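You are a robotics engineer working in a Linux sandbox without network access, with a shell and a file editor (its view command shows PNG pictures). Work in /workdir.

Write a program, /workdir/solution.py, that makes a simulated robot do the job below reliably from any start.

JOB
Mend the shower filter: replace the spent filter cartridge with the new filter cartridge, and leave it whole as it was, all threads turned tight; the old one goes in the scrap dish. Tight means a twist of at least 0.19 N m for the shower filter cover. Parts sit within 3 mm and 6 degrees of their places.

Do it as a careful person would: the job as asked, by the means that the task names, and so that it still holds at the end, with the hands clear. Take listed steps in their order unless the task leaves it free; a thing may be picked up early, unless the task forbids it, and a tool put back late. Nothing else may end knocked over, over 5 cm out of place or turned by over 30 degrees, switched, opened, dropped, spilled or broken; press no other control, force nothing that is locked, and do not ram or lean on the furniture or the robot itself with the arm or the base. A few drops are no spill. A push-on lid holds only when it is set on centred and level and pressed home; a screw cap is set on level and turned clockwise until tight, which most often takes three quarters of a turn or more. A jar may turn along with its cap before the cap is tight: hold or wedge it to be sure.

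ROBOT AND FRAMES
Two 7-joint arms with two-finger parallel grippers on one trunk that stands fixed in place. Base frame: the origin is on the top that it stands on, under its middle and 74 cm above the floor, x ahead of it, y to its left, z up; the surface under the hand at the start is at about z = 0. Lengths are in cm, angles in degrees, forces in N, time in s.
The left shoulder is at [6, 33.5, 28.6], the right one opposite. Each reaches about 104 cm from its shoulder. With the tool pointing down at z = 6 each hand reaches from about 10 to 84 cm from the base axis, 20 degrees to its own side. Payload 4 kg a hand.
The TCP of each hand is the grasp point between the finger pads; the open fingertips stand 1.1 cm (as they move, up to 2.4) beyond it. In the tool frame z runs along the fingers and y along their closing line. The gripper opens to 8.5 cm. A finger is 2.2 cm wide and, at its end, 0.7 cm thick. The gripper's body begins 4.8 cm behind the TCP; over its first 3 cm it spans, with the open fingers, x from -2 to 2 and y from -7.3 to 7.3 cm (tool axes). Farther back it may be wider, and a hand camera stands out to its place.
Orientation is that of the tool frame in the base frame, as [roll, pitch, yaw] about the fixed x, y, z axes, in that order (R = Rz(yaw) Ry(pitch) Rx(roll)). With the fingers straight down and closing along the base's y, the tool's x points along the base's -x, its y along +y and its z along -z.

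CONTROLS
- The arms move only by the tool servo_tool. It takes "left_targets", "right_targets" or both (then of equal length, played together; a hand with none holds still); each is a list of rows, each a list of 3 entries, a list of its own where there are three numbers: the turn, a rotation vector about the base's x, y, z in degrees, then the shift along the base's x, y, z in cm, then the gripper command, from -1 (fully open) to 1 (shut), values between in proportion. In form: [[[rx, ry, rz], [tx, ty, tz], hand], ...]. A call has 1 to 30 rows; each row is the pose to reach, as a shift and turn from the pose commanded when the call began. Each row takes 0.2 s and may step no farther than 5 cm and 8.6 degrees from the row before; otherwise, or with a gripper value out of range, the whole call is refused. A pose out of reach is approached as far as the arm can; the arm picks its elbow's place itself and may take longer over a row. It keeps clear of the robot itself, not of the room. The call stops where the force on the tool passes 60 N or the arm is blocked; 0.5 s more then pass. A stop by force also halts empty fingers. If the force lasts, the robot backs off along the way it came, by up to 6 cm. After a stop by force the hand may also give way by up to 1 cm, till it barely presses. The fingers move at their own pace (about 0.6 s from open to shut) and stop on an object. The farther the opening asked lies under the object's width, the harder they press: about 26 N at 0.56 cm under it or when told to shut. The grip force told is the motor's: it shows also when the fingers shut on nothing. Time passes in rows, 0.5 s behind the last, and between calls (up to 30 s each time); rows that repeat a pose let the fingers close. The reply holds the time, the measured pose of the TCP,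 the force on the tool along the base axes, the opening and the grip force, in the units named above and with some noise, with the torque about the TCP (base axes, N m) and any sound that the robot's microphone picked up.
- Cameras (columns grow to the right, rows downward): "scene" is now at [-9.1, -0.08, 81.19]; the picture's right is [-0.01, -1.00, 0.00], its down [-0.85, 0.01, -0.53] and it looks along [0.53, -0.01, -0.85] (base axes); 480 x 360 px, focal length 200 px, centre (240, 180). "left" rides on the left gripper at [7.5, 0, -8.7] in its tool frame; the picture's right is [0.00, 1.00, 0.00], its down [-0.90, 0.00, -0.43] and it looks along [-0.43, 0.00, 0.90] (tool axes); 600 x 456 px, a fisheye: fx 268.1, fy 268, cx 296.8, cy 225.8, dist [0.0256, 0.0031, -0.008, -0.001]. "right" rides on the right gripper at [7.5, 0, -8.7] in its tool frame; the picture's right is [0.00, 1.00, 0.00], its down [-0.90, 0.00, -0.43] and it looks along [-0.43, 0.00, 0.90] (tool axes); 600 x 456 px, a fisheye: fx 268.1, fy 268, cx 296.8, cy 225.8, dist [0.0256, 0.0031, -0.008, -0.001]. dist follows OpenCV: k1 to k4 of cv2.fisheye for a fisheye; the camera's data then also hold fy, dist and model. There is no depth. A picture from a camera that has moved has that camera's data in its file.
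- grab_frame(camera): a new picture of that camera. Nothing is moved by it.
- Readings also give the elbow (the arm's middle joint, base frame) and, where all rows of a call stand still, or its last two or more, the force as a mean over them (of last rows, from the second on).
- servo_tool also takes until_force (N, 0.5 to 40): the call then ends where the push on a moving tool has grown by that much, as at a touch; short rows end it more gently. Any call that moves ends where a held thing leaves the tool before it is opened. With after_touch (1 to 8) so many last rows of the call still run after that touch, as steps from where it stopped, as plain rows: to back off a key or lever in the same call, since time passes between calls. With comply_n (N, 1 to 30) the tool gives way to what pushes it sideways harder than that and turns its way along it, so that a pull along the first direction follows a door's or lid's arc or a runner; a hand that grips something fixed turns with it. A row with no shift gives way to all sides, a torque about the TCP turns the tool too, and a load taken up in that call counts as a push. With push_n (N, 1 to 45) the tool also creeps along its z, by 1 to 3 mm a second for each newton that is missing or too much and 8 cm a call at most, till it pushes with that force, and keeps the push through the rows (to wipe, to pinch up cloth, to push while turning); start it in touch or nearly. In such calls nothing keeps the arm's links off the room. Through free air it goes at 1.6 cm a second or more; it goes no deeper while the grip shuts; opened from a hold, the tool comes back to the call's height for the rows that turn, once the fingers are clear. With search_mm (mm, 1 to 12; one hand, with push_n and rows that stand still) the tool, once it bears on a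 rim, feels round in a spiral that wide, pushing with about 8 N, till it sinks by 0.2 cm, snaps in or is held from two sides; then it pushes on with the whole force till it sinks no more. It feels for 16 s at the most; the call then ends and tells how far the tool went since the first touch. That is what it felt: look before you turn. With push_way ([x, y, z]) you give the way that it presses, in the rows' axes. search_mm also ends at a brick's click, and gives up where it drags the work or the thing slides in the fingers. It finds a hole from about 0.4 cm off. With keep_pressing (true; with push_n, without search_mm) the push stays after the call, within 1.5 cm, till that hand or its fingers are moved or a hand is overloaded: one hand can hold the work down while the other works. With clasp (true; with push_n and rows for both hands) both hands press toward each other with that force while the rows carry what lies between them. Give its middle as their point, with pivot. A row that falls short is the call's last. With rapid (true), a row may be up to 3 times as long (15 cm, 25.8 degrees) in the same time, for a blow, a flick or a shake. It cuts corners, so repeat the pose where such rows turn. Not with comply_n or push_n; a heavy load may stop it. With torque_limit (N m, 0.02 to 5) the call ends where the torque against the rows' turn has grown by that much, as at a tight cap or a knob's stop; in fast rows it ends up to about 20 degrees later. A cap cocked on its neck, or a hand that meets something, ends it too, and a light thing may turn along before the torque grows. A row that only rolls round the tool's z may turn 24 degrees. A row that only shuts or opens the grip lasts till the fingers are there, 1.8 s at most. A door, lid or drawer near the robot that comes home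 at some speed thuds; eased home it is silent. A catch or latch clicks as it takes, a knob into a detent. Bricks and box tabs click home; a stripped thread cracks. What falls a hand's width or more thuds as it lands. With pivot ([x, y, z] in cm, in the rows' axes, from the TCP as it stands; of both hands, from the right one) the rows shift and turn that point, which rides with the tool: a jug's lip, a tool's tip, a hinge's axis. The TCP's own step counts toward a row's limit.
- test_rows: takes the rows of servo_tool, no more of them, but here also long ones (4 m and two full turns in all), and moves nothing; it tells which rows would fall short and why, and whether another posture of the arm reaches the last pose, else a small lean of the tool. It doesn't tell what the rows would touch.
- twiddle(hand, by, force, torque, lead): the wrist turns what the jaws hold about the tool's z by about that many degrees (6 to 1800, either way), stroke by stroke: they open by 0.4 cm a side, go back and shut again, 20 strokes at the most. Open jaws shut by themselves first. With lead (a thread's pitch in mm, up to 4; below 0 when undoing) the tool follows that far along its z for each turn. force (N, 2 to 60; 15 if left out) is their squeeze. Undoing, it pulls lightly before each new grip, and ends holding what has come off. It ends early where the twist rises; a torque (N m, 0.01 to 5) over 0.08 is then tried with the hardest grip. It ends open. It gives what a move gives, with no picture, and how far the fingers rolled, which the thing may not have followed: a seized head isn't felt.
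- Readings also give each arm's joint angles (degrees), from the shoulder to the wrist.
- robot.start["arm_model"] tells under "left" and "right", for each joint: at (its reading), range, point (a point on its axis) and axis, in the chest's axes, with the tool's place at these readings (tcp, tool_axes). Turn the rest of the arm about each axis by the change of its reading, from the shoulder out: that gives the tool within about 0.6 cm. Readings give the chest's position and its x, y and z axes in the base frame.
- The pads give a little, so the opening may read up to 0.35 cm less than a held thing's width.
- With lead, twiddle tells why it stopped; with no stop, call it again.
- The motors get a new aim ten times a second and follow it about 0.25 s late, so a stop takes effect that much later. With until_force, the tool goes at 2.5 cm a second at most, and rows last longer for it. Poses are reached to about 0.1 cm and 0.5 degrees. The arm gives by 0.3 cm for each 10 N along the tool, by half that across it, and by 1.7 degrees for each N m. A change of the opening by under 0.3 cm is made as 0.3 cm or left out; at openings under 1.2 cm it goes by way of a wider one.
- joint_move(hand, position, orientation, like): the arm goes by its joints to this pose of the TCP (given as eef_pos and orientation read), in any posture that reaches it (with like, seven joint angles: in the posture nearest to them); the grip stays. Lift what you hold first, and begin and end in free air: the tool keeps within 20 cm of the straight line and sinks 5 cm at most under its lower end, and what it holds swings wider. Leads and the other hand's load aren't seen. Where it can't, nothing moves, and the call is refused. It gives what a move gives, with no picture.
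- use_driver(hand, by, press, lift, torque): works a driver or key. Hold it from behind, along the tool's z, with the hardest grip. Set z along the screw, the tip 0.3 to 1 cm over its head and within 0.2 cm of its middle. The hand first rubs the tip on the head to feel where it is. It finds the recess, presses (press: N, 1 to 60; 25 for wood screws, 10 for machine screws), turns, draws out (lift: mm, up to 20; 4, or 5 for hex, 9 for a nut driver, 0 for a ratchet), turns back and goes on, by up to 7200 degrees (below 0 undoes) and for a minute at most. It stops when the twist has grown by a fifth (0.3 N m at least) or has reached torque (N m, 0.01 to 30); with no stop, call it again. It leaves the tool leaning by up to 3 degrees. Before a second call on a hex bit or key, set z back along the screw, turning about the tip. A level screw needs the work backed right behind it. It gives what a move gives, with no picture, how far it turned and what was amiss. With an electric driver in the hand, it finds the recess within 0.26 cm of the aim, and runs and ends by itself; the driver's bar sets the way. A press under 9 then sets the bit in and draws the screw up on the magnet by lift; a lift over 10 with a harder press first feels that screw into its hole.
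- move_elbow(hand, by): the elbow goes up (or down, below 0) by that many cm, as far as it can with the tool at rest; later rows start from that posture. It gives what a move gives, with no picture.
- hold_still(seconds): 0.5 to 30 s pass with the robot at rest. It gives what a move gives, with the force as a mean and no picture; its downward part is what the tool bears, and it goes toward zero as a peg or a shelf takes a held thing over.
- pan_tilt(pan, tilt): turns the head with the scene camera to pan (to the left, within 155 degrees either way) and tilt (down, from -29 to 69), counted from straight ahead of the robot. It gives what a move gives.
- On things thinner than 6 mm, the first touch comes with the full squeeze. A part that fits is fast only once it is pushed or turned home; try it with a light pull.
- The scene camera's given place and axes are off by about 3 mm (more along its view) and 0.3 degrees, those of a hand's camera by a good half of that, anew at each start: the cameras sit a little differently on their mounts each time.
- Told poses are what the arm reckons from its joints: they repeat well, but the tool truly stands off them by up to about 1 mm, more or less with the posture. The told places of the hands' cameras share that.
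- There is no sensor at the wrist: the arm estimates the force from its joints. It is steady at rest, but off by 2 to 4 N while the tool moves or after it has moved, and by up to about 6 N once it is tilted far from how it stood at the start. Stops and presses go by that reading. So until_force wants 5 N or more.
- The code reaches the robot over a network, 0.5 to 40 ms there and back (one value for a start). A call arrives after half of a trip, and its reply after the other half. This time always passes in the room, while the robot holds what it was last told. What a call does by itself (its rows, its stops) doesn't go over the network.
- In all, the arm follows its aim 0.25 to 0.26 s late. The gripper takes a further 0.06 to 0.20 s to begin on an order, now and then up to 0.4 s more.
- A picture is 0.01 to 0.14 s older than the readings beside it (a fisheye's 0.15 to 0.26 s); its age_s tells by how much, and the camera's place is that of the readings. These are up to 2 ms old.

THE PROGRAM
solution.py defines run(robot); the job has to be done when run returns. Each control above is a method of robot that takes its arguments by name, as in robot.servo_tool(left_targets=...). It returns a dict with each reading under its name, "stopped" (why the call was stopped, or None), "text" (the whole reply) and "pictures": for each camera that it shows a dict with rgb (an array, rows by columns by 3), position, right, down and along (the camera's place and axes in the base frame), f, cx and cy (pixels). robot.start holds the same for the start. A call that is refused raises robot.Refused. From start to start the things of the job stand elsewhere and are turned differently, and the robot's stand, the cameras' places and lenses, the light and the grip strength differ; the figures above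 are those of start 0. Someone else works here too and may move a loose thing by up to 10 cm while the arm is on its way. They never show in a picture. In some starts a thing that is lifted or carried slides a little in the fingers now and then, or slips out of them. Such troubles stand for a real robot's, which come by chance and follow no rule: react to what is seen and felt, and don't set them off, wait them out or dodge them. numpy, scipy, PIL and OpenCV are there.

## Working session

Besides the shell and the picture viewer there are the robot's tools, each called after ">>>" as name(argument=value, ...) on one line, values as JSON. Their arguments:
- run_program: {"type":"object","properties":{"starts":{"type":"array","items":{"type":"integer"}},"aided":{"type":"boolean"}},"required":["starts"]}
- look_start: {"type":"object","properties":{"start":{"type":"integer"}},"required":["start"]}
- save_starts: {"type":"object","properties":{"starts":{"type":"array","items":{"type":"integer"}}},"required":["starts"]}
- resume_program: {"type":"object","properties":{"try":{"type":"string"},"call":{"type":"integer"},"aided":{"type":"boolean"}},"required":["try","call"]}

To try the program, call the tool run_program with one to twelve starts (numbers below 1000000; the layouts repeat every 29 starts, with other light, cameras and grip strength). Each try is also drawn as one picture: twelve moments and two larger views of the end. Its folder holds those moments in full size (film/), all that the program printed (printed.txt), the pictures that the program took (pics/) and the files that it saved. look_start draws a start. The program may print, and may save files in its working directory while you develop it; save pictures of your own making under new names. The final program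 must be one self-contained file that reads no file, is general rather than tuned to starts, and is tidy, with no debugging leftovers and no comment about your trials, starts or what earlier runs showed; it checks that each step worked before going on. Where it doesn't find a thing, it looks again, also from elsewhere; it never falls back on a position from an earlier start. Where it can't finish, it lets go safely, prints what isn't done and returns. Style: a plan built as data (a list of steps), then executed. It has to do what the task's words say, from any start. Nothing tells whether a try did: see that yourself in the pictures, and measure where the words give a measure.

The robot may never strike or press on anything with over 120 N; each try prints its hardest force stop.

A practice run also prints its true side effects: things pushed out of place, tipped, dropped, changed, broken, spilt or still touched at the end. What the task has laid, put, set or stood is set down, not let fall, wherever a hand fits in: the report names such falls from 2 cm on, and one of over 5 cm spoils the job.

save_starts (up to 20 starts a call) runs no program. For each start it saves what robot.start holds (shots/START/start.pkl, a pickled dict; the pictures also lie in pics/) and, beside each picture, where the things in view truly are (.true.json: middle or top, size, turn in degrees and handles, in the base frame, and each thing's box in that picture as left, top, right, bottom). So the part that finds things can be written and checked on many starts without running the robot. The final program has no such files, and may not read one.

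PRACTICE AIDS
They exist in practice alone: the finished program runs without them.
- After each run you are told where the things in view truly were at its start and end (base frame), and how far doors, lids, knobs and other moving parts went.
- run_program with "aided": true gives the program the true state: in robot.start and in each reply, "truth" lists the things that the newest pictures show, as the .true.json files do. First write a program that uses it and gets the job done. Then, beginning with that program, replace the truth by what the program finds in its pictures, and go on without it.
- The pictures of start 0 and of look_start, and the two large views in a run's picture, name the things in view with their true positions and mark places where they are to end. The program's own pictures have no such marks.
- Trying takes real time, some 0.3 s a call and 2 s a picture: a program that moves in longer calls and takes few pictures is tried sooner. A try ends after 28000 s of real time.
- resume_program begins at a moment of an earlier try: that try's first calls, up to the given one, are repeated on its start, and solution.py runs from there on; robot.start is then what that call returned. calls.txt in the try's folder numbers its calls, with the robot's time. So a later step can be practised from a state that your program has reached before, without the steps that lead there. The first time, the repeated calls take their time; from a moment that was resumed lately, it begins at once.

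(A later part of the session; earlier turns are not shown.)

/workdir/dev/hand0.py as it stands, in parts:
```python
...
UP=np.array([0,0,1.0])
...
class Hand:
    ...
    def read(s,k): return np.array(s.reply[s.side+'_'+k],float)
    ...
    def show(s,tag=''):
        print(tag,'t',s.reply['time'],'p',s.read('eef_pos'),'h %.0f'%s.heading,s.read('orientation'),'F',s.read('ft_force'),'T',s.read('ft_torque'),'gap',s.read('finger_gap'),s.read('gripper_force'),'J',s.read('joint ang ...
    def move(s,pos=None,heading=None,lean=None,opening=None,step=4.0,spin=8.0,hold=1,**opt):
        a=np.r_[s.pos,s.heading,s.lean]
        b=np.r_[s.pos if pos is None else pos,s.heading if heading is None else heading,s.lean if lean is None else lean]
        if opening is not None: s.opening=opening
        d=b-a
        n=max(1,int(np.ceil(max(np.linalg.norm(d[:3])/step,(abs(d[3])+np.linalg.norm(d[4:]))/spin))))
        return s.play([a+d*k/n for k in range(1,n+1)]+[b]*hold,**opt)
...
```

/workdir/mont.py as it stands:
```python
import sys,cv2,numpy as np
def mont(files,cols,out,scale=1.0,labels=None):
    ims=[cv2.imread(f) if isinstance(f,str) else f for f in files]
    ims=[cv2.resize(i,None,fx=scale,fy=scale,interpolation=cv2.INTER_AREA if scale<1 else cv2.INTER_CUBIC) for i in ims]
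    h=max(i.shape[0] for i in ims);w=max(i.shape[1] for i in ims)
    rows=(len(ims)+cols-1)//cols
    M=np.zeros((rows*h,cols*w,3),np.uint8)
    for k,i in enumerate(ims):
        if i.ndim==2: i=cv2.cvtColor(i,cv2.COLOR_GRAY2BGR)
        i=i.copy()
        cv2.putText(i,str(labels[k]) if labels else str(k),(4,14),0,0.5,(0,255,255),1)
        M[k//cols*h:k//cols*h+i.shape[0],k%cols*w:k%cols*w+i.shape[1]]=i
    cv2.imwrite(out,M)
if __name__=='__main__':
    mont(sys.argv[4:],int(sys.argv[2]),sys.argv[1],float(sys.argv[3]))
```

```bash
cd /workdir; for s in 3 5 10 22; do echo == $s; grep -E "pull|holder|headings|^(True|False)|^pre|^at|^press|^elbow" runs/015_start$s/printed.txt | cut -c1-200 | head -22; done; grep -n "" runs/015_start0/calls.txt | sed -n 40,125p | cut -c1-120 | head -5
```

```text
== 3
elbow t 9.2 p [44.95  9.49 35.01] h -32 [179.9  -0.1 -31.6] F [-2.3 -1.  -2.2] T [ 0.1  -0.27  0.1 ] gap 8.53 0.1 J [45. 20. 21. 75. -7. 86.  7.]  
holder [(np.float64(2.1876173513392723), np.float64(280.0)), (np.float64(2.2560966003941076), np.float64(285.0)), (np.float64(2.3222199176961658), np.float64(290.0)), (np.float64(2.3864564303098406), 
headings 100.00000000000001 -9.380867566963596 99.99999999999994 -58.65662719925723
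True
pre t 76.7 p [ 34.57 -21.73  34.99] h 100 [-179.8  -64.8  100.1] F [-2.7  0.9  2.7] T [-0.42 -0.09 -0.52] gap 7.05 0.0 J [-69.  33. -63. 110. -33.  78. 119.]  
elbow t 78.5 p [ 34.57 -21.76  34.98] h 100 [-180.   -64.7  100.3] F [-2.5  0.9  2.4] T [-0.43  0.05 -0.46] gap 7.05 0.0 J [-51.  22. -32. 111. -43.  89. 133.]  
True
pre2 t 80.8 p [ 33.91 -18.23   9.23] h 100 [-179.9  -64.7   99.9] F [-2.2  1.5  2.8] T [-0.53 -0.13 -0.21] gap 7.05 0.1 J [-42.  58. -28. 123. -42.  48. 160.]  
True
at t 83.0 p [ 32.7  -11.05   5.92] h 100 [-179.9  -64.7   99.9] F [-1.7  0.1  2.9] T [-0.38 -0.09 -0.28] gap 7.05 0.0 J [-42.  73. -44. 127. -38.  25. 153.]  
press t 85.5 p [ 32.74 -11.07   5.92] h 100 [-179.8  -64.8   99.7] F [ 0.2 -0.1  8.1] T [-0.42 -0.03 -0.35] gap 4.16 26.1 J [-43.  73. -44. 127. -38.  25. 153.]  
   pull [ 0.1 -0.8 -7.5] [32.36 -9.81 10.1 ] [ 0.2 -0.1  8.1]
   pull [  0.   0. -12.] [32.35 -9.83 10.31] [ 0.2 -0.1  8.1]
   pull [ -0.3   0.1 -13. ] [32.35 -9.81 10.56] [ 0.2 -0.1  8.1]
   pull [-1.7  0.9 -0.9] [32.38 -9.89 11.32] [ 0.2 -0.1  8.1]
   pull [-0.9  0.4 -2.5] [32.39 -9.89 11.59] [ 0.2 -0.1  8.1]
   pull [-2.   0.  -2.6] [32.36 -9.86 11.92] [ 0.2 -0.1  8.1]
   in hand holder_after [-0.01 -0.01  2.1 ] tilt 0 gap 2.97 t 85.5
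   in hand holder_back [-0.01 -0.01  2.1 ] tilt 0 gap 2.97 t 105.3
== 5
elbow t 11.4 p [ 52.78 -39.63  34.99] h -8 [-179.9   -0.3   -7.7] F [-0.8 -1.   1.7] T [ 0.39 -0.15 -0.16] gap 8.5 0.1 J [-23.  24. -23.  70.   9.  87.  -7.]  
holder [(np.float64(1.7143878953636056), np.float64(65.0)), (np.float64(1.8160298766401968), np.float64(60.0)), (np.float64(1.9131205536043752), np.float64(55.0)), (np.float64(2.006253399853498), np.f
headings -115.0 -29.280605231819713 -115.0 23.27661094924525
True
pre t 78.9 p [45.04 -7.92 34.98] h -115 [ 179.9  -65.3 -114.8] F [ 1.2 -0.4 -0.4] T [ 0.06  0.09 -0.13] gap 7.03 0.1 J [  4.  39. -22.  80. -54.  77. 112.]  
elbow t 80.1 p [45.05 -7.91 34.99] h -115 [ 179.9  -65.3 -114.9] F [ 3.2 -0.9 -0.7] T [ 0.06  0.26 -0.47] gap 7.03 0.0 J [ 10.  38. -11.  80. -59.  81. 116.]  
True
pre2 t 82.4 p [ 43.52 -11.18   9.23] h -115 [-179.5  -65.2 -115.6] F [ 2.  -1.9 -0.4] T [ 0.13  0.15 -0.33] gap 7.03 0.1 J [ 14.  62. -12.  88. -65.  63. 144.]  
True
at t 84.6 p [ 40.48 -17.79   5.87] h -115 [-179.5  -65.1 -115.6] F [ 2.8 -0.1 -1. ] T [-0.16  0.33 -0.27] gap 7.03 0.0 J [ 19.  66. -16.  87. -70.  56. 146.]  
press t 86.6 p [ 40.47 -17.78   5.89] h -115 [-179.4  -65.2 -115.8] F [1.7 0.6 2.1] T [-0.08  0.28 -0.22] gap 4.17 26.1 J [ 19.  66. -16.  87. -70.  56. 146.]  
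   pull [-0.8  0.1 -7. ] [ 39.9  -19.01  10.2 ] [1.7 0.6 2.1]
   pull [-1.  -0.8 -8.6] [ 39.89 -19.03  10.48] [1.7 0.6 2.1]
   pull [-0.2 -0.5 -4.5] [ 39.94 -19.    10.93] [1.7 0.6 2.1]
   pull [-1.   0.  -1.4] [ 39.93 -19.03  11.27] [1.7 0.6 2.1]
   pull [-0.8 -0.7 -1.5] [ 39.9  -19.03  11.58] [1.7 0.6 2.1]
   pull [-0.5 -1.2 -1.5] [ 39.91 -19.03  11.86] [1.7 0.6 2.1]
   in hand holder_after [-0.    0.08  2.09] tilt 0 gap 3.01 t 86.6
   in hand holder_back [-0.    0.08  2.09] tilt 0 gap 3.01 t 106.4
== 10
elbow t 8.6 p [37.64  1.31 35.02] h 48 [-179.8   -0.1   48.1] F [-0.9 -0.8  0.9] T [ 0.1  -0.29  0.06] gap 8.51 0.0 J [63. 22. 25. 73. -9. 87.  9.]  
holder [(np.float64(2.803280273024926), np.float64(75.0)), (np.float64(2.835191596349421), np.float64(70.0)), (np.float64(2.868702683391732), np.float64(65.0)), (np.float64(2.9035611429966277), np.flo
headings -105.0 35.16401365124631 -105.00000000000001 71.94345369598538
True
pre t 84.2 p [28.3  35.8  34.91] h -105 [-179.8  -65.  -105.1] F [-0.9  3.   4.4] T [0.25 0.18 0.46] gap 7.03 0.1 J [-60.  26. -20. 103. -27. 108. 148.]  
elbow t 85.0 p [28.3  35.8  34.91] h -105 [-179.8  -65.1 -105.1] F [-0.9  2.9  4.5] T [0.27 0.17 0.46] gap 7.03 0.0 J [-60.  26. -20. 103. -27. 108. 148.]  
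True
pre2 t 87.3 p [27.27 32.23  9.26] h -105 [ 179.8  -65.1 -104.8] F [-1.5  2.6  5.3] T [ 0.47 -0.04  0.5 ] gap 7.03 0.0 J [-58.  57. -22. 117. -18.  65. 158.]  
True
at t 89.4 p [25.39 25.27  5.86] h -105 [ 179.7  -65.1 -104.8] F [-0.5  4.1  4.1] T [0.33 0.11 0.48] gap 7.03 0.0 J [-59.  66. -30. 126. -17.  47. 154.]  
press t 92.0 p [25.42 25.28  5.85] h -105 [ 179.2  -65.2 -104.3] F [-0.3  3.9  7.1] T [0.47 0.15 0.55] gap 4.03 29.1 J [-58.  66. -30. 126. -17.  47. 154.]  
   pull [-0.5 -0.8 -4.6] [25.09 24.01 10.18] [-0.3  3.9  7.1]
   pull [ 0.2 -1.7 -2.7] [25.08 24.   10.64] [-0.3  3.9  7.1]
   pull [ 0.3 -1.6  0.9] [25.09 24.1  11.03] [-0.3  3.9  7.1]
   pull [ 0.  -1.7 -0.2] [25.11 24.06 11.33] [-0.3  3.9  7.1]
   pull [ 0.5 -1.2  0. ] [25.1  24.03 11.65] [-0.3  3.9  7.1]
   pull [ 0.4 -1.2  0.5] [25.1  24.09 11.9 ] [-0.3  3.9  7.1]
   in hand holder_after [0.08 0.06 1.99] tilt 0 gap 2.93 t 92.0
   in hand holder_back [0.08 0.06 1.99] tilt 0 gap 2.93 t 110.6
== 22
elbow t 8.1 p [54.19  3.72 35.04] h -32 [-179.8   -0.1  -31.9] F [-1.  -0.4 -1.1] T [ 0.14 -0.24 -0.04] gap 8.52 0.1 J [ 42.  37.  27.  47. -16.  98.   9.]  
holder [(np.float64(6.2777070964667345), np.float64(290.0)), (np.float64(8.011086590662805), np.float64(295.0)), (np.float64(10.30221729285994), np.float64(300.0)), (np.float64(10.348845215197692), np
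headings 109.99999999999996 -16.560546778980367 110.00000000000004 -67.75097634278764
True
pre t 82.0 p [ 30.18 -26.32  34.96] h 110 [-180.   -65.   110.3] F [1.4 1.2 1.1] T [-0.29  0.09  0.41] gap 7.05 0.1 J [-38.  21. -10. 108. -36. 104. 146.]  
elbow t 82.8 p [ 30.18 -26.34  34.96] h 110 [-179.9  -65.   110.1] F [1.4 1.3 1. ] T [-0.3   0.08  0.41] gap 7.05 0.0 J [-38.  21. -10. 108. -36. 104. 146.]  
True
pre2 t 85.1 p [ 28.9  -22.92   9.24] h 110 [-179.7  -64.9  109.9] F [0.7 2.9 0.2] T [-0.31 -0.03  0.49] gap 7.05 0.0 J [-40.  56. -19. 121. -32.  59. 163.]  
True
at t 87.3 p [ 26.43 -16.18   5.88] h 110 [-179.6  -64.9  109.8] F [-0.6  4.  -0.9] T [-0.35 -0.16  0.38] gap 7.05 0.1 J [-44.  68. -35. 128. -27.  37. 154.]  
press t 89.3 p [ 26.46 -16.18   5.86] h 110 [-179.1  -65.   109.3] F [0.  3.6 1.9] T [-0.4   0.02  0.29] gap 4.08 28.9 J [-44.  68. -35. 128. -27.  37. 154.]  
   pull [ 0.1 -1.8 -7.4] [ 25.97 -14.94  10.14] [0.  3.6 1.9]
   pull [  0.9  -0.6 -10.7] [ 25.95 -14.9   10.26] [0.  3.6 1.9]
   pull [ -1.   -0.6 -13.2] [ 25.95 -14.89  10.62] [0.  3.6 1.9]
   pull [ 0.1 -0.5 -0.8] [ 26.   -14.95  11.32] [0.  3.6 1.9]
   pull [-0.5 -1.1 -0.4] [ 25.98 -14.95  11.59] [0.  3.6 1.9]
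   pull [-0.6 -0.7 -1. ] [ 25.98 -14.92  11.9 ] [0.  3.6 1.9]
   in hand holder_after [-0.    0.01  2.12] tilt 0 gap 2.92 t 89.3
   in hand holder_back [-0.    0.01  2.12] tilt 0 gap 2.92 t 105.5
40:40 74.5 s grab_frame
41:41 76.2 s servo_tool
42:42 76.2 s grab_frame
43:43 80.9 s servo_tool
44:44 81.8 s move_elbow
```

```bash
cd /workdir; cat > lg.py <<'EOF'
import pickle,cv2,numpy as np
def load(run):
    L=pickle.load(open(f'runs/{run}/log.pkl','rb'))
    for P in L:
        P['rgb']=cv2.imdecode(np.frombuffer(P['rgb'],np.uint8),1)
        P['T']={t['name']:t for t in P.get('truth',[])}
    return L
def bgr(P): return P['rgb'][...,::-1].copy()
EOF
python3 - <<'EOF'
from lg import *
from mont import mont
ims=[];lab=[]
for r in ('015_start0','015_start22'):
    L=load(r)
    print([P['tag'] for P in L])
    for t in ('holder_pre','holder_back'):
        P=[P for P in L if P['tag']==t][0]; ims.append(bgr(P)[110:330,170:430]); lab.append(r+t)
mont(ims,2,'v/a.png',3,lab)
print({k:v for k,v in P.items() if k not in('rgb','truth','T')})
EOF
```

```text
['over', 'over2', 'cover_near', 'cover_at', 'cover_free', 'cover_lifted', 'cover_carry', 'cover_low', 'cover_released', 'cover_left', 'open_far', 'holder_pre', 'holder_grip', 'seal_near', 'seal_at', 'seal_gripped', 'seal_lifted', 'holder_after', 'holder_back', 'seal_carry', 'seal_low', 'seal_released', 'seal_left', 'screen_far', 'screen_side', 'screen_near', 'screen_at', 'screen_gripped', 'screen_lifted', 'screen_carry', 'screen_low', 'screen_released', 'screen_left', 'spent_far', 'spent_side', 'spent_near', 'spent_at', 'spent_gripped', 'spent_lifted', 'spent_carry', 'spent_low', 'spent_released', 'spent_left', 'new_far', 'new_near', 'new_at', 'new_gripped', 'new_lifted', 'new_over', 'new_aim', 'new_in', 'new_fitted', 'screen_far',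 'screen_near', 'screen_at', 'screen_gripped', 'screen_lifted', 'screen_over', 'screen_aim', 'screen_in', 'screen_fitted', 'seal_far', 'seal_near', 'seal_at', 'seal_gripped', 'seal_lifted', 'seal_over', 'seal_aim', 'seal_in', 'seal_press', 'seal_press', 'seal_press', 'seal_press', 'seal_press', 'seal_press', 'seal_fitted', 'cover_far', 'cover_near', 'cover_at', 'cover_gripped', 'cover_lifted', 'cover_over', 'cover_aim', 'cover_in', 'tight', 'lost']
['over', 'over2', 'cover_near', 'cover_at', 'cover_free', 'cover_lifted', 'cover_carry', 'cover_low', 'cover_released', 'cover_left', 'open_far', 'holder_pre', 'holder_grip', 'seal_near', 'seal_at', 'seal_gripped', 'seal_lifted', 'holder_after', 'holder_back', 'seal_carry', 'seal_low', 'seal_released', 'seal_left', 'screen_far', 'screen_side', 'screen_near', 'screen_at', 'screen_gripped', 'screen_lifted', 'screen_carry', 'screen_low', 'screen_released', 'screen_left', 'spent_far', 'spent_side', 'spent_near', 'spent_at', 'spent_gripped', 'spent_lifted', 'spent_carry', 'spent_low']
{'position': array([ 30.62, -27.34,  19.72]), 'right': array([ 0.9397,  0.342 , -0.0025]), 'down': array([ 0.2626, -0.7259, -0.6357]), 'along': array([-0.2192,  0.5967, -0.772 ]), 'f': 268.1, 'cx': 296.8, 'cy': 225.8, 'fy': 268.0, 'dist': array([ 0.0256,  0.0031, -0.008 , -0.001 ]), 'model': 'fisheye', 'age_s': 0.201, 'side': 'right', 'tag': 'holder_back', 'tcp': array([ 28.92, -22.97,   9.28]), 'rpy': array([-179.8,  -65. ,  109.7]), 'gap': array(6.99), 'time': 105.5}
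```

View /workdir/v/a.png

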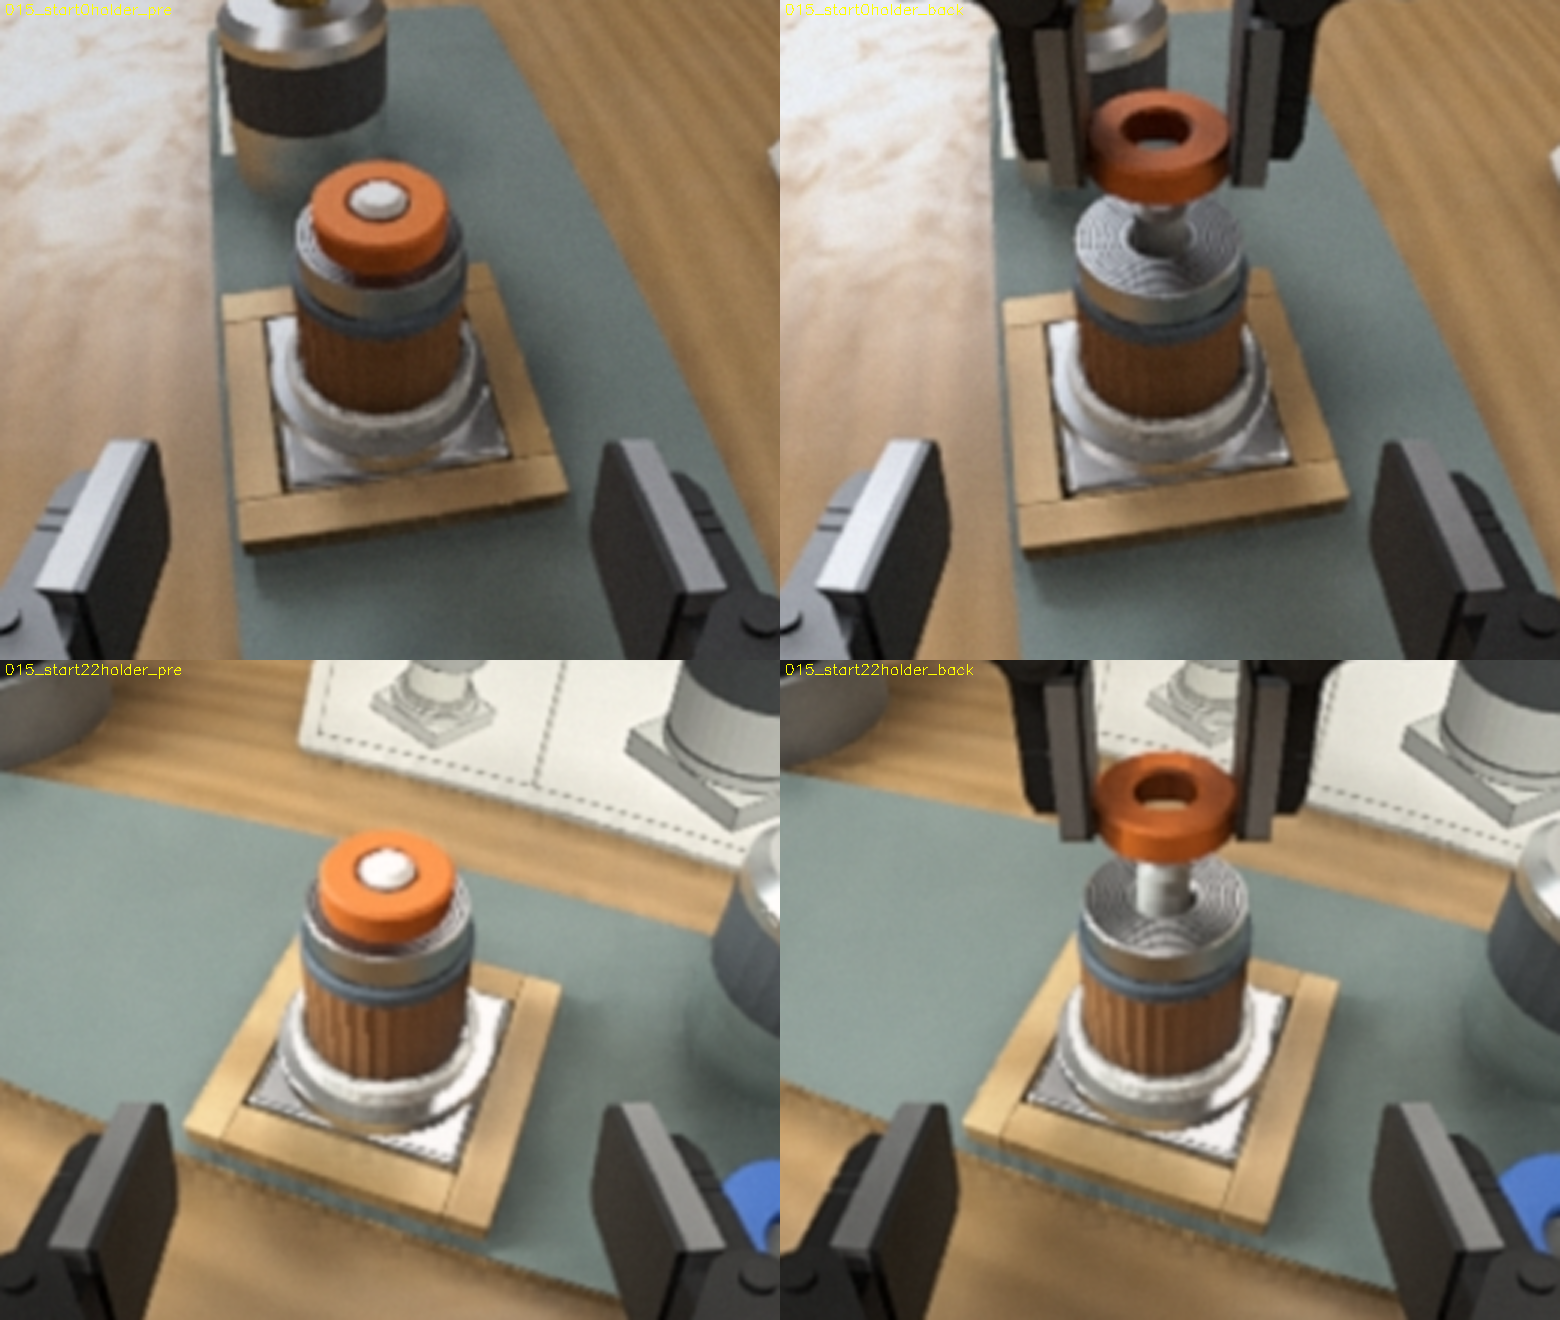

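```bash
cd /workdir; cat > dev/a4.py <<'EOF'
T={}
def tc(robot,cam,show=('base','seal','screen','cartridge','cover')):
    rep=robot.grab_frame(camera=cam)
    for t in rep['truth']: T[t['name']]=t
    print('     ',[(t['name'][:3]+t['name'][-4:],t['centre'],t['tilt']) for t in rep['truth'] if t['name'].endswith(show)])
def C(n): return np.array(T[n]['centre'])
def run(robot):
    h=Hand(robot,'right'); i=Hand(robot,'left'); b=np.array([55.8,-13.5])
    a=np.array([0,1.0,0]); e=25; back=a*np.cos(np.radians(e))+UP*np.sin(np.radians(e)); lean=np.cross(UP,a)*(90-e)
    top=np.array([0,-np.sin(np.radians(e)),np.cos(np.radians(e))])
    corner=np.r_[b,1.95]-0.6*a
    c=corner+1.1*top+1.94*back; print('c',c)
    h.move(np.r_[b,24],-90)
    i.move(c+12*back+UP*24,-90,lean,opening=8.0); i.show('pre')
    i.reply=robot.move_elbow(hand='left',by=20)
    i.move(c+14*back+UP*8,hold=2); tc(robot,'left')
    i.move(c+8*back,hold=2); i.show('pre2'); tc(robot,'left')
    i.move(c+UP*0.6,step=1.5,hold=2); i.show('at'); tc(robot,'left')
    i.move(c-UP*0.5,step=0.15,hold=0,until_force=5); i.show('touch'); z=i.pos[2]
    i.move(np.r_[c[:2],z+0.15]); i.move(opening=0,hold=0); i.show('grip'); tc(robot,'left')
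    i.move(i.pos-UP*0.15); i.show('press'); tc(robot,'left')
    spots={'filter seal':[66,-10,0],'steel sediment screen':[58,-27,0],'spent filter cartridge':[50,-29,0]}
    for n,z,op,N,fz in (('filter seal',10.1,5.2,6,3.4),('steel sediment screen',9.13,5.6,3,3.33),('spent filter cartridge',7.2,5.6,16,5.4)):
        h.move(np.r_[b,14],opening=op); h.move(np.r_[b,z],step=1.0,hold=2,until_force=8); h.show('at '+n); tc(robot,'left')
        h.move(np.r_[b,z],opening=0,hold=0); h.show('grip')
        for k in range(N):
            h.move(h.pos+UP*0.3,hold=2); print('   pull',h.read('ft_force'),h.read('eef_pos'),np.array(h.reply['left_ft_force']),h.reply['left_eef_pos']); 
            if k%3==2: tc(robot,'left')
        h.move(np.r_[b,14.5]); h.move(np.r_[b+[0,-5],14.5]); p=np.array(spots[n],float); p[:2]={'filter seal':[52,-28],'steel sediment screen':[46,-28],'spent filter cartridge':[49,-35]}[n]
        h.move(p+UP*14.5); h.move(p+UP*(fz+0.3)); h.move(p+UP*(fz-1.6),step=0.25,hold=0,until_force=5); h.show('set'); h.move(opening=op,hold=0); h.move(p+UP*14.5); h.move(np.r_[b+[0,-5],14.5]); tc(robot,'right')
    i.move(opening=8,hold=0); i.move(c+8*back); tc(robot,'left')
    i.move(c+16*back+UP*4,hold=2); tc(robot,'left')
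    h.move(np.r_[b,19],0,hold=2); tc(robot,'left')
    h.move(np.r_[b,19],90,hold=2); tc(robot,'left')
EOF
cat dev/hand0.py dev/a4.py > solution.py
```

```text
(no output)
```

>>> resume_program(try="015_start0", call=41, aided=true)

```text
start 0: the program ran to its end; ended at 186 s after 96 calls; force stops 0; side effects: none; picture: runs/016_start0/film.png
truly, at the start (base frame, cm): new filter cartridge middle [31.3, 3.8, 2.9], turned -104.0 degrees; shower filter cover middle [55.8, -13.5, 6.8], turned 135.0 degrees; scrap top [25.7, 15.8, 1.3], turned 135.0 degrees; shower filter leaflet middle [29.7, -22.7, 13.3], turned 125.0 degrees; shower filter base middle [55.8, -13.5, 4.8], turned 135.0 degrees; shower filter work board middle [41.4, -2.5, 0.9], turned 135.0 degrees; scrap dish middle [25.7, 15.8, 2.2], turned 135.0 degrees
truly, at the end (base frame, cm): new filter cartridge middle [31.3, 3.8, 2.9], turned -104.0 degrees; steel sediment screen middle [46.1, -28.1, 0.5], turned 135.0 degrees; filter seal middle [52.1, -28.1, 0.5], turned 135.0 degrees; shower filter cover middle [64.7, -21.6, 5.0], turned -15.0 degrees; spent filter cartridge middle [48.7, -35.1, 2.0], turned 135.0 degrees; scrap top [25.7, 15.7, 1.3], turned 135.0 degrees; shower filter base middle [55.9, -13.5, 4.8], turned 135.0 degrees; shower filter work board middle [41.4, -2.5, 0.9], turned 135.0 degrees; shower filter leaflet middle [27.8, -23.4, 13.3], turned 121.0 degrees; scrap dish middle [25.7, 15.7, 2.2], turned 135.0 degrees
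'speidge', [55.8, -13.6, 6.9], 0), ('shobase', [55.9, -13.6, 5.4], 0)]
   pull [  1.2  -0.6 -12.3] [ 55.79 -13.62   9.89] [-4.2 -0.2  9.6] [55.88, -12.71, 4.34]
   pull [  1.5  -0.7 -12.3] [ 55.79 -13.64  10.22] [-4.  -0.4  9.6] [55.88, -12.71, 4.34]
   pull [  1.7  -1.  -12.3] [ 55.77 -13.61  10.5 ] [-4.  -0.4  9.6] [55.88, -12.72, 4.34]
      [('newidge', [31.3, 3.8, 2.9], 0), ('stereen', [46.1, -28.1, 0.5], 0), ('filseal', [52.1, -28.1, 0.5], 0), ('shoover', [64.7, -21.6, 5.0], 0), ('speidge', [55.8, -13.6, 7.8], 0), ('shobase', [55.9, -13.6, 5.4], 0)]
   pull [  2.3  -2.3 -12.5] [ 55.77 -13.58  10.79] [-4.2 -0.2  9.5] [55.88, -12.71, 4.34]
   pull [  2.5  -1.  -11.3] [ 55.77 -13.59  11.11] [-4.1 -0.3  9.6] [55.88, -12.71, 4.34]
   pull [  2.2  -0.6 -11. ] [ 55.78 -13.63  11.4 ] [-4.  -0.4  9.6] [55.88, -12.72, 4.35]
      [('newidge', [31.3, 3.8, 2.9], 0), ('stereen', [46.1, -28.1, 0.5], 0), ('filseal', [52.1, -28.1, 0.5], 0), ('shoover', [64.7, -21.6, 5.0], 0), ('speidge', [55.8, -13.6, 8.7], 1), ('shobase', [55.9, -13.6, 5.4], 0)]
   pull [  2.4  -0.8 -11.7] [ 55.78 -13.61  11.76] [-4.  -0.4  9.6] [55.88, -12.72, 4.35]
set t 170.2 p [ 48.94 -35.08   5.01] h -90 [-179.9   -0.3  -90. ] F [ 0.8 -2.2 -2.3] T [ 0.27 -0.09  0.09] gap 4.05 25.5 J [ -3.  37.  -1. 109.   1.  34. -88.] stopped in row 8 (right hand): the force on the tool changed by as much as was asked; the  
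      [('newidge', [31.3, 3.8, 2.9], 0), ('stereen', [46.1, -28.1, 0.5], 0), ('filseal', [52.1, -28.1, 0.5], 0), ('shoover', [64.7, -21.6, 5.0], 0), ('speidge', [48.7, -35.1, 2.0], 0), ('shobase', [55.9, -13.5, 4.8], 0)]
      [('newidge', [31.3, 3.8, 2.9], 0), ('stereen', [46.1, -28.1, 0.5], 0), ('filseal', [52.1, -28.1, 0.5], 0), ('shoover', [64.7, -21.6, 5.0], 0), ('speidge', [48.7, -35.1, 2.0], 0), ('shobase', [55.9, -13.5, 4.8], 0)]
      [('newidge', [31.3, 3.8, 2.9], 0), ('stereen', [46.1, -28.1, 0.5], 0), ('filseal', [52.1, -28.1, 0.5], 0), ('shoover', [64.7, -21.6, 5.0], 0), ('speidge', [48.7, -35.1, 2.0], 0), ('shobase', [55.9, -13.5, 4.8], 0)]
      [('newidge', [31.3, 3.8, 2.9], 0), ('stereen', [46.1, -28.1, 0.5], 0), ('filseal', [52.1, -28.1, 0.5], 0), ('shoover', [64.7, -21.6, 5.0], 0), ('speidge', [48.7, -35.1, 2.0], 0), ('shobase', [55.9, -13.5, 4.8], 0)]
      [('newidge', [31.3, 3.8, 2.9], 0), ('stereen', [46.1, -28.1, 0.5], 0), ('filseal', [52.1, -28.1, 0.5], 0), ('shoover', [64.7, -21.6, 5.0], 0), ('speidge', [48.7, -35.1, 2.0], 0), ('shobase', [55.9, -13.5, 4.8], 0)]
```

```bash
cd /workdir; cut -c1-230 runs/016_start0/printed.txt | sed -e "s/('newidge', \[31.3, 3.8, 2.9\], 0), //; s/('shoover', \[64.7, -21.6, 5.0\], 0), //" | head -70; ls runs/016_start0/pics | head -60
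```

```text
c [ 55.8        -12.80664298   3.76681799]
pre t 82.4 p [55.79 -1.9  32.83] h -90 [179.7 -65.  -90. ] F [-2.1 -3.5  2.8] T [ 0.67 -0.02  0.18] gap 8.05 0.2 J [-10.  38. -29.  87. -57.  58. 111.]  
      [('stereen', [55.8, -13.5, 7.2], 0), ('filseal', [55.8, -13.5, 8.1], 0), ('shoover', [64.7, -21.5, 5.0], 0), ('speidge', [55.8, -13.5, 4.7], 0), ('shobase', [55.8, -13.5, 4.8], 0)]
pre2 t 86.8 p [55.85 -5.58  7.17] h -90 [179.9 -64.9 -90.2] F [-0.8 -3.4  2. ] T [0.6  0.11 0.04] gap 8.05 0.1 J [ -3.  66. -25.  91. -72.  44. 147.]  
      [('stereen', [55.8, -13.5, 7.2], 0), ('filseal', [55.8, -13.5, 8.1], 0), ('shoover', [64.7, -21.5, 5.0], 0), ('speidge', [55.8, -13.5, 4.7], 0), ('shobase', [55.8, -13.5, 4.8], 0)]
at t 89.0 p [ 55.86 -12.85   4.41] h -90 [179.9 -64.9 -90.2] F [-1.2 -3.1  2.2] T [ 0.53 -0.02  0.08] gap 8.05 0.0 J [  4.  71. -28.  85. -76.  39. 147.]  
      [('stereen', [55.8, -13.5, 7.2], 0), ('filseal', [55.8, -13.5, 8.1], 0), ('shoover', [64.7, -21.5, 5.0], 0), ('speidge', [55.8, -13.5, 4.7], 0), ('shobase', [55.8, -13.5, 4.8], 0)]
touch t 91.2 p [ 55.86 -12.86   3.49] h -90 [179.8 -65.1 -90.1] F [-2.9 -2.5  6.4] T [ 0.55 -0.06  0.22] gap 8.07 1.2 J [  4.  72. -28.  85. -76.  39. 148.]  
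grip t 94.1 p [ 55.81 -12.65   3.78] h -90 [180.  -65.1 -90.2] F [-5.1  1.6  9.3] T [ 0.65 -0.09  0.08] gap 5.89 25.3 J [  3.  72. -28.  85. -76.  39. 148.]  
      [('stereen', [55.8, -13.5, 7.1], 0), ('filseal', [55.8, -13.5, 8.0], 0), ('shoover', [64.7, -21.5, 5.0], 0), ('speidge', [55.8, -13.5, 4.7], 0), ('shobase', [55.8, -13.5, 4.8], 0)]
press t 95.1 p [ 55.82 -12.65   3.78] h -90 [180.  -65.2 -90.3] F [-4.9  1.6 10.2] T [ 0.5  -0.27  0.01] gap 5.89 25.8 J [  3.  72. -28.  85. -76.  39. 148.]  
      [('stereen', [55.8, -13.5, 7.1], 0), ('filseal', [55.8, -13.5, 8.0], 0), ('shoover', [64.7, -21.5, 5.0], 0), ('speidge', [55.8, -13.5, 4.7], 0), ('shobase', [55.8, -13.5, 4.8], 0)]
at filter seal t 99.0 p [ 55.84 -13.54  10.17] h -90 [-179.9   -0.3  -89.9] F [1.4 0.2 1.3] T [-0.11  0.11  0.11] gap 5.24 0.0 J [  20.   42.   -2.   84.    2.   54. -113.]  
      [('stereen', [55.8, -13.6, 7.1], 0), ('filseal', [55.8, -13.6, 8.0], 0), ('shoover', [64.7, -21.5, 5.0], 0), ('speidge', [55.8, -13.6, 4.7], 0), ('shobase', [55.8, -13.6, 4.8], 0)]
grip t 100.7 p [ 55.85 -13.53  10.18] h -90 [-179.9   -0.3  -89.9] F [0.9 0.1 3.8] T [-0.1   0.15  0.17] gap 2.88 26.0 J [  20.   42.   -2.   84.    2.   54. -113.]  
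   pull [ 2.9  0.7 -4. ] [ 55.85 -13.54  10.18] [-4.4  1.7 10.8] [55.84, -12.66, 3.78]
   pull [ 0.5  0.4 -8. ] [ 55.78 -13.58  10.44] [-4.5  1.7 10.7] [55.84, -12.67, 3.78]
   pull [ 1.4  0.  -1.6] [ 55.82 -13.56  11.06] [-3.7  1.  10.3] [55.84, -12.67, 3.78]
      [('stereen', [55.8, -13.6, 7.1], 0), ('filseal', [55.8, -13.6, 8.9], 0), ('shoover', [64.7, -21.5, 5.0], 0), ('speidge', [55.8, -13.6, 4.7], 0), ('shobase', [55.8, -13.6, 4.8], 0)]
   pull [ 1.2 -1.  -2.3] [ 55.86 -13.55  11.33] [-4.2  3.  12. ] [55.84, -12.67, 3.78]
   pull [ 1.7 -1.3 -3.1] [ 55.84 -13.56  11.63] [-4.   1.1 11.1] [55.84, -12.67, 3.78]
   pull [ 2.5 -1.  -2.8] [ 55.85 -13.58  11.93] [-3.9  0.1 10.6] [55.85, -12.67, 3.78]
      [('stereen', [55.8, -13.6, 7.1], 0), ('filseal', [55.8, -13.6, 9.8], 0), ('shoover', [64.7, -21.5, 5.0], 0), ('speidge', [55.8, -13.6, 4.7], 0), ('shobase', [55.8, -13.6, 4.8], 0)]
set t 114.4 p [ 52.07 -28.04   2.59] h -90 [-179.9   -0.3  -89.9] F [ 0.6 -0.8  1.6] T [-0.08 -0.04  0.21] gap 2.88 26.0 J [  5.  43.  -2. 103.   2.  34. -98.] stopped in row 7 (right hand): the force on the tool changed by as muc
      [('stereen', [55.9, -13.6, 7.1], 0), ('filseal', [52.1, -28.1, 0.5], 0), ('shoover', [64.7, -21.5, 5.0], 0), ('speidge', [55.9, -13.6, 4.7], 0), ('shobase', [55.9, -13.6, 4.8], 0)]
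at steel sediment screen t 122.1 p [ 55.79 -13.5    9.09] h -90 [-179.9   -0.3  -89.9] F [ 0.4 -1.   0.9] T [ 0.05 -0.16  0.22] gap 5.63 0.1 J [  21.   43.   -1.   85.    1.   52. -112.]  
      [('stereen', [55.9, -13.6, 7.1], 0), ('filseal', [52.1, -28.1, 0.5], 0), ('shoover', [64.7, -21.5, 5.0], 0), ('speidge', [55.9, -13.6, 4.7], 0), ('shobase', [55.9, -13.6, 4.8], 0)]
grip t 123.3 p [ 55.78 -13.5    9.07] h -90 [-179.9   -0.3  -89.9] F [ 0.7 -0.8  0.7] T [ 0.03 -0.11  0.19] gap 3.68 25.1 J [  21.   43.   -1.   85.    1.   52. -112.]  
   pull [ 1.4 -0.7 -2.2] [ 55.77 -13.52   9.41] [-2.2 -3.8  1.8] [55.85, -12.68, 3.78]
   pull [ 0.7 -0.2 -2.8] [ 55.78 -13.5    9.7 ] [-2.3 -4.   1.8] [55.85, -12.68, 3.78]
   pull [ 1.7 -0.4 -3.5] [ 55.75 -13.52   9.98] [-2.5 -3.9  1.8] [55.84, -12.68, 3.78]
      [('stereen', [55.8, -13.6, 8.0], 0), ('filseal', [52.1, -28.1, 0.5], 0), ('shoover', [64.7, -21.5, 5.0], 0), ('speidge', [55.8, -13.6, 4.7], 0), ('shobase', [55.8, -13.6, 4.8], 0)]
set t 133.9 p [ 46.01 -27.94   2.38] h -90 [-179.9   -0.3  -89.9] F [ 2.  -1.5  0.9] T [0.24 0.09 0.22] gap 3.68 25.8 J [   6.   39.   -2.  115.    3.   27. -100.] stopped in row 7 (right hand): the force on the tool changed by as
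      [('stereen', [46.1, -28.1, 0.5], 0), ('filseal', [52.1, -28.1, 0.5], 0), ('shoover', [64.7, -21.5, 5.0], 0), ('speidge', [55.9, -13.6, 4.7], 0), ('shobase', [55.9, -13.6, 4.8], 0)]
at spent filter cartridge t 142.9 p [ 55.76 -13.6    7.3 ] h -90 [-179.9    0.1  -90. ] F [ 1.8 -1.7  4.3] T [ 0.24 -0.03  0.2 ] gap 5.59 0.0 J [  20.   44.   -1.   86.    1.   50. -112.]  
      [('stereen', [46.1, -28.1, 0.5], 0), ('filseal', [52.1, -28.1, 0.5], 0), ('shoover', [64.7, -21.5, 5.0], 0), ('speidge', [55.9, -13.6, 4.7], 0), ('shobase', [55.9, -13.6, 4.8], 0)]
grip t 144.6 p [ 55.82 -13.62   7.35] h -90 [-179.8   -0.2  -90.2] F [ 2.  -1.5  3.9] T [-0.11 -0.21 -0.03] gap 4.05 26.3 J [  21.   44.   -1.   86.    1.   50. -112.]  
   pull [ 2.5 -3.3 -2. ] [ 55.8  -13.58   7.36] [-3.1 -1.4  2. ] [55.84, -12.64, 3.78]
   pull [ 2.  -3.3 -6.4] [ 55.8  -13.59   7.59] [-3.9 -0.7  4.4] [55.87, -12.67, 4.01]
   pull [ 2.9 -4.  -9.3] [ 55.76 -13.62   7.8 ] [-4.9 -0.3  7.8] [55.83, -12.69, 4.2]
      [('stereen', [46.1, -28.1, 0.5], 0), ('filseal', [52.1, -28.1, 0.5], 0), ('shoover', [64.7, -21.5, 5.0], 0), ('speidge', [55.8, -13.6, 5.1], 0), ('shobase', [55.8, -13.6, 5.2], 0)]
   pull [  2.9  -3.1 -11.5] [ 55.74 -13.6    8.04] [-4.3 -0.2  9.5] [55.86, -12.71, 4.31]
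   pull [  2.4  -1.5 -11. ] [ 55.76 -13.61   8.37] [-4.4 -0.3  9.5] [55.86, -12.71, 4.32]
   pull [  1.5  -1.  -11.2] [ 55.76 -13.63   8.67] [-4.2 -0.2  9.6] [55.86, -12.72, 4.33]
      [('stereen', [46.1, -28.1, 0.5], 0), ('filseal', [52.1, -28.1, 0.5], 0), ('shoover', [64.7, -21.5, 5.0], 0), ('speidge', [55.8, -13.6, 6.0], 0), ('shobase', [55.8, -13.6, 5.3], 0)]
   pull [  0.8  -1.1 -10.6] [ 55.76 -13.64   8.98] [-4.1 -0.5  9.6] [55.87, -12.72, 4.33]
   pull [  0.7  -2.6 -11.6] [ 55.77 -13.6    9.27] [-4.3 -0.1  9.7] [55.87, -12.7, 4.33]
   pull [  0.8  -1.2 -12. ] [ 55.76 -13.61   9.57] [-4.2 -0.2  9.6] [55.88, -12.71, 4.34]
      [('stereen', [46.1, -28.1, 0.5], 0), ('filseal', [52.1, -28.1, 0.5], 0), ('shoover', [64.7, -21.5, 5.0], 0), ('speidge', [55.8, -13.6, 6.9], 0), ('shobase', [55.9, -13.6, 5.4], 0)]
   pull [  1.2  -0.6 -12.3] [ 55.79 -13.62   9.89] [-4.2 -0.2  9.6] [55.88, -12.71, 4.34]
   pull [  1.5  -0.7 -12.3] [ 55.79 -13.64  10.22] [-4.  -0.4  9.6] [55.88, -12.71, 4.34]
   pull [  1.7  -1.  -12.3] [ 55.77 -13.61  10.5 ] [-4.  -0.4  9.6] [55.88, -12.72, 4.34]
      [('stereen', [46.1, -28.1, 0.5], 0), ('filseal', [52.1, -28.1, 0.5], 0), ('speidge', [55.8, -13.6, 7.8], 0), ('shobase', [55.9, -13.6, 5.4], 0)]
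   pull [  2.3  -2.3 -12.5] [ 55.77 -13.58  10.79] [-4.2 -0.2  9.5] [55.88, -12.71, 4.34]
   pull [  2.5  -1.  -11.3] [ 55.77 -13.59  11.11] [-4.1 -0.3  9.6] [55.88, -12.71, 4.34]
   pull [  2.2  -0.6 -11. ] [ 55.78 -13.63  11.4 ] [-4.  -0.4  9.6] [55.88, -12.72, 4.35]
      [('stereen', [46.1, -28.1, 0.5], 0), ('filseal', [52.1, -28.1, 0.5], 0), ('speidge', [55.8, -13.6, 8.7], 1), ('shobase', [55.9, -13.6, 5.4], 0)]
   pull [  2.4  -0.8 -11.7] [ 55.78 -13.61  11.76] [-4.  -0.4  9.6] [55.88, -12.72, 4.35]
set t 170.2 p [ 48.94 -35.08   5.01] h -90 [-179.9   -0.3  -90. ] F [ 0.8 -2.2 -2.3] T [ 0.27 -0.09  0.09] gap 4.05 25.5 J [ -3.  37.  -1. 109.   1.  34. -88.] stopped in row 8 (right hand): the force on the tool changed by as muc
      [('stereen', [46.1, -28.1, 0.5], 0), ('filseal', [52.1, -28.1, 0.5], 0), ('speidge', [48.7, -35.1, 2.0], 0), ('shobase', [55.9, -13.5, 4.8], 0)]
      [('stereen', [46.1, -28.1, 0.5], 0), ('filseal', [52.1, -28.1, 0.5], 0), ('speidge', [48.7, -35.1, 2.0], 0), ('shobase', [55.9, -13.5, 4.8], 0)]
      [('stereen', [46.1, -28.1, 0.5], 0), ('filseal', [52.1, -28.1, 0.5], 0), ('speidge', [48.7, -35.1, 2.0], 0), ('shobase', [55.9, -13.5, 4.8], 0)]
      [('stereen', [46.1, -28.1, 0.5], 0), ('filseal', [52.1, -28.1, 0.5], 0), ('speidge', [48.7, -35.1, 2.0], 0), ('shobase', [55.9, -13.5, 4.8], 0)]
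      [('stereen', [46.1, -28.1, 0.5], 0), ('filseal', [52.1, -28.1, 0.5], 0), ('speidge', [48.7, -35.1, 2.0], 0), ('shobase', [55.9, -13.5, 4.8], 0)]
060_left.json
060_left.png
062_left.json
062_left.png
065_left.json
065_left.png
070_left.json
070_left.png
072_left.json
072_left.png
075_left.json
075_left.png
081_left.json
081_left.png
086_left.json
086_left.png
096_right.json
096_right.png
100_left.json
100_left.png
106_left.json
106_left.png
116_right.json
116_right.png
120_left.json
120_left.png
125_left.json
125_left.png
130_left.json
130_left.png
134_left.json
134_left.png
138_left.json
138_left.png
143_left.json
143_left.png
154_right.json
154_right.png
158_left.json
158_left.png
160_left.json
160_left.png
162_left.json
162_left.png
164_left.json
164_left.png
```

```bash
cd /workdir; ls runs/016_start0/pics | tail -8; python3 mont.py v/a.png 3 1.0 runs/016_start0/pics/{070_left,120_left,158_left,160_left,162_left,164_left}.png
```

```text
158_left.json
158_left.png
160_left.json
160_left.png
162_left.json
162_left.png
164_left.json
164_left.png
```

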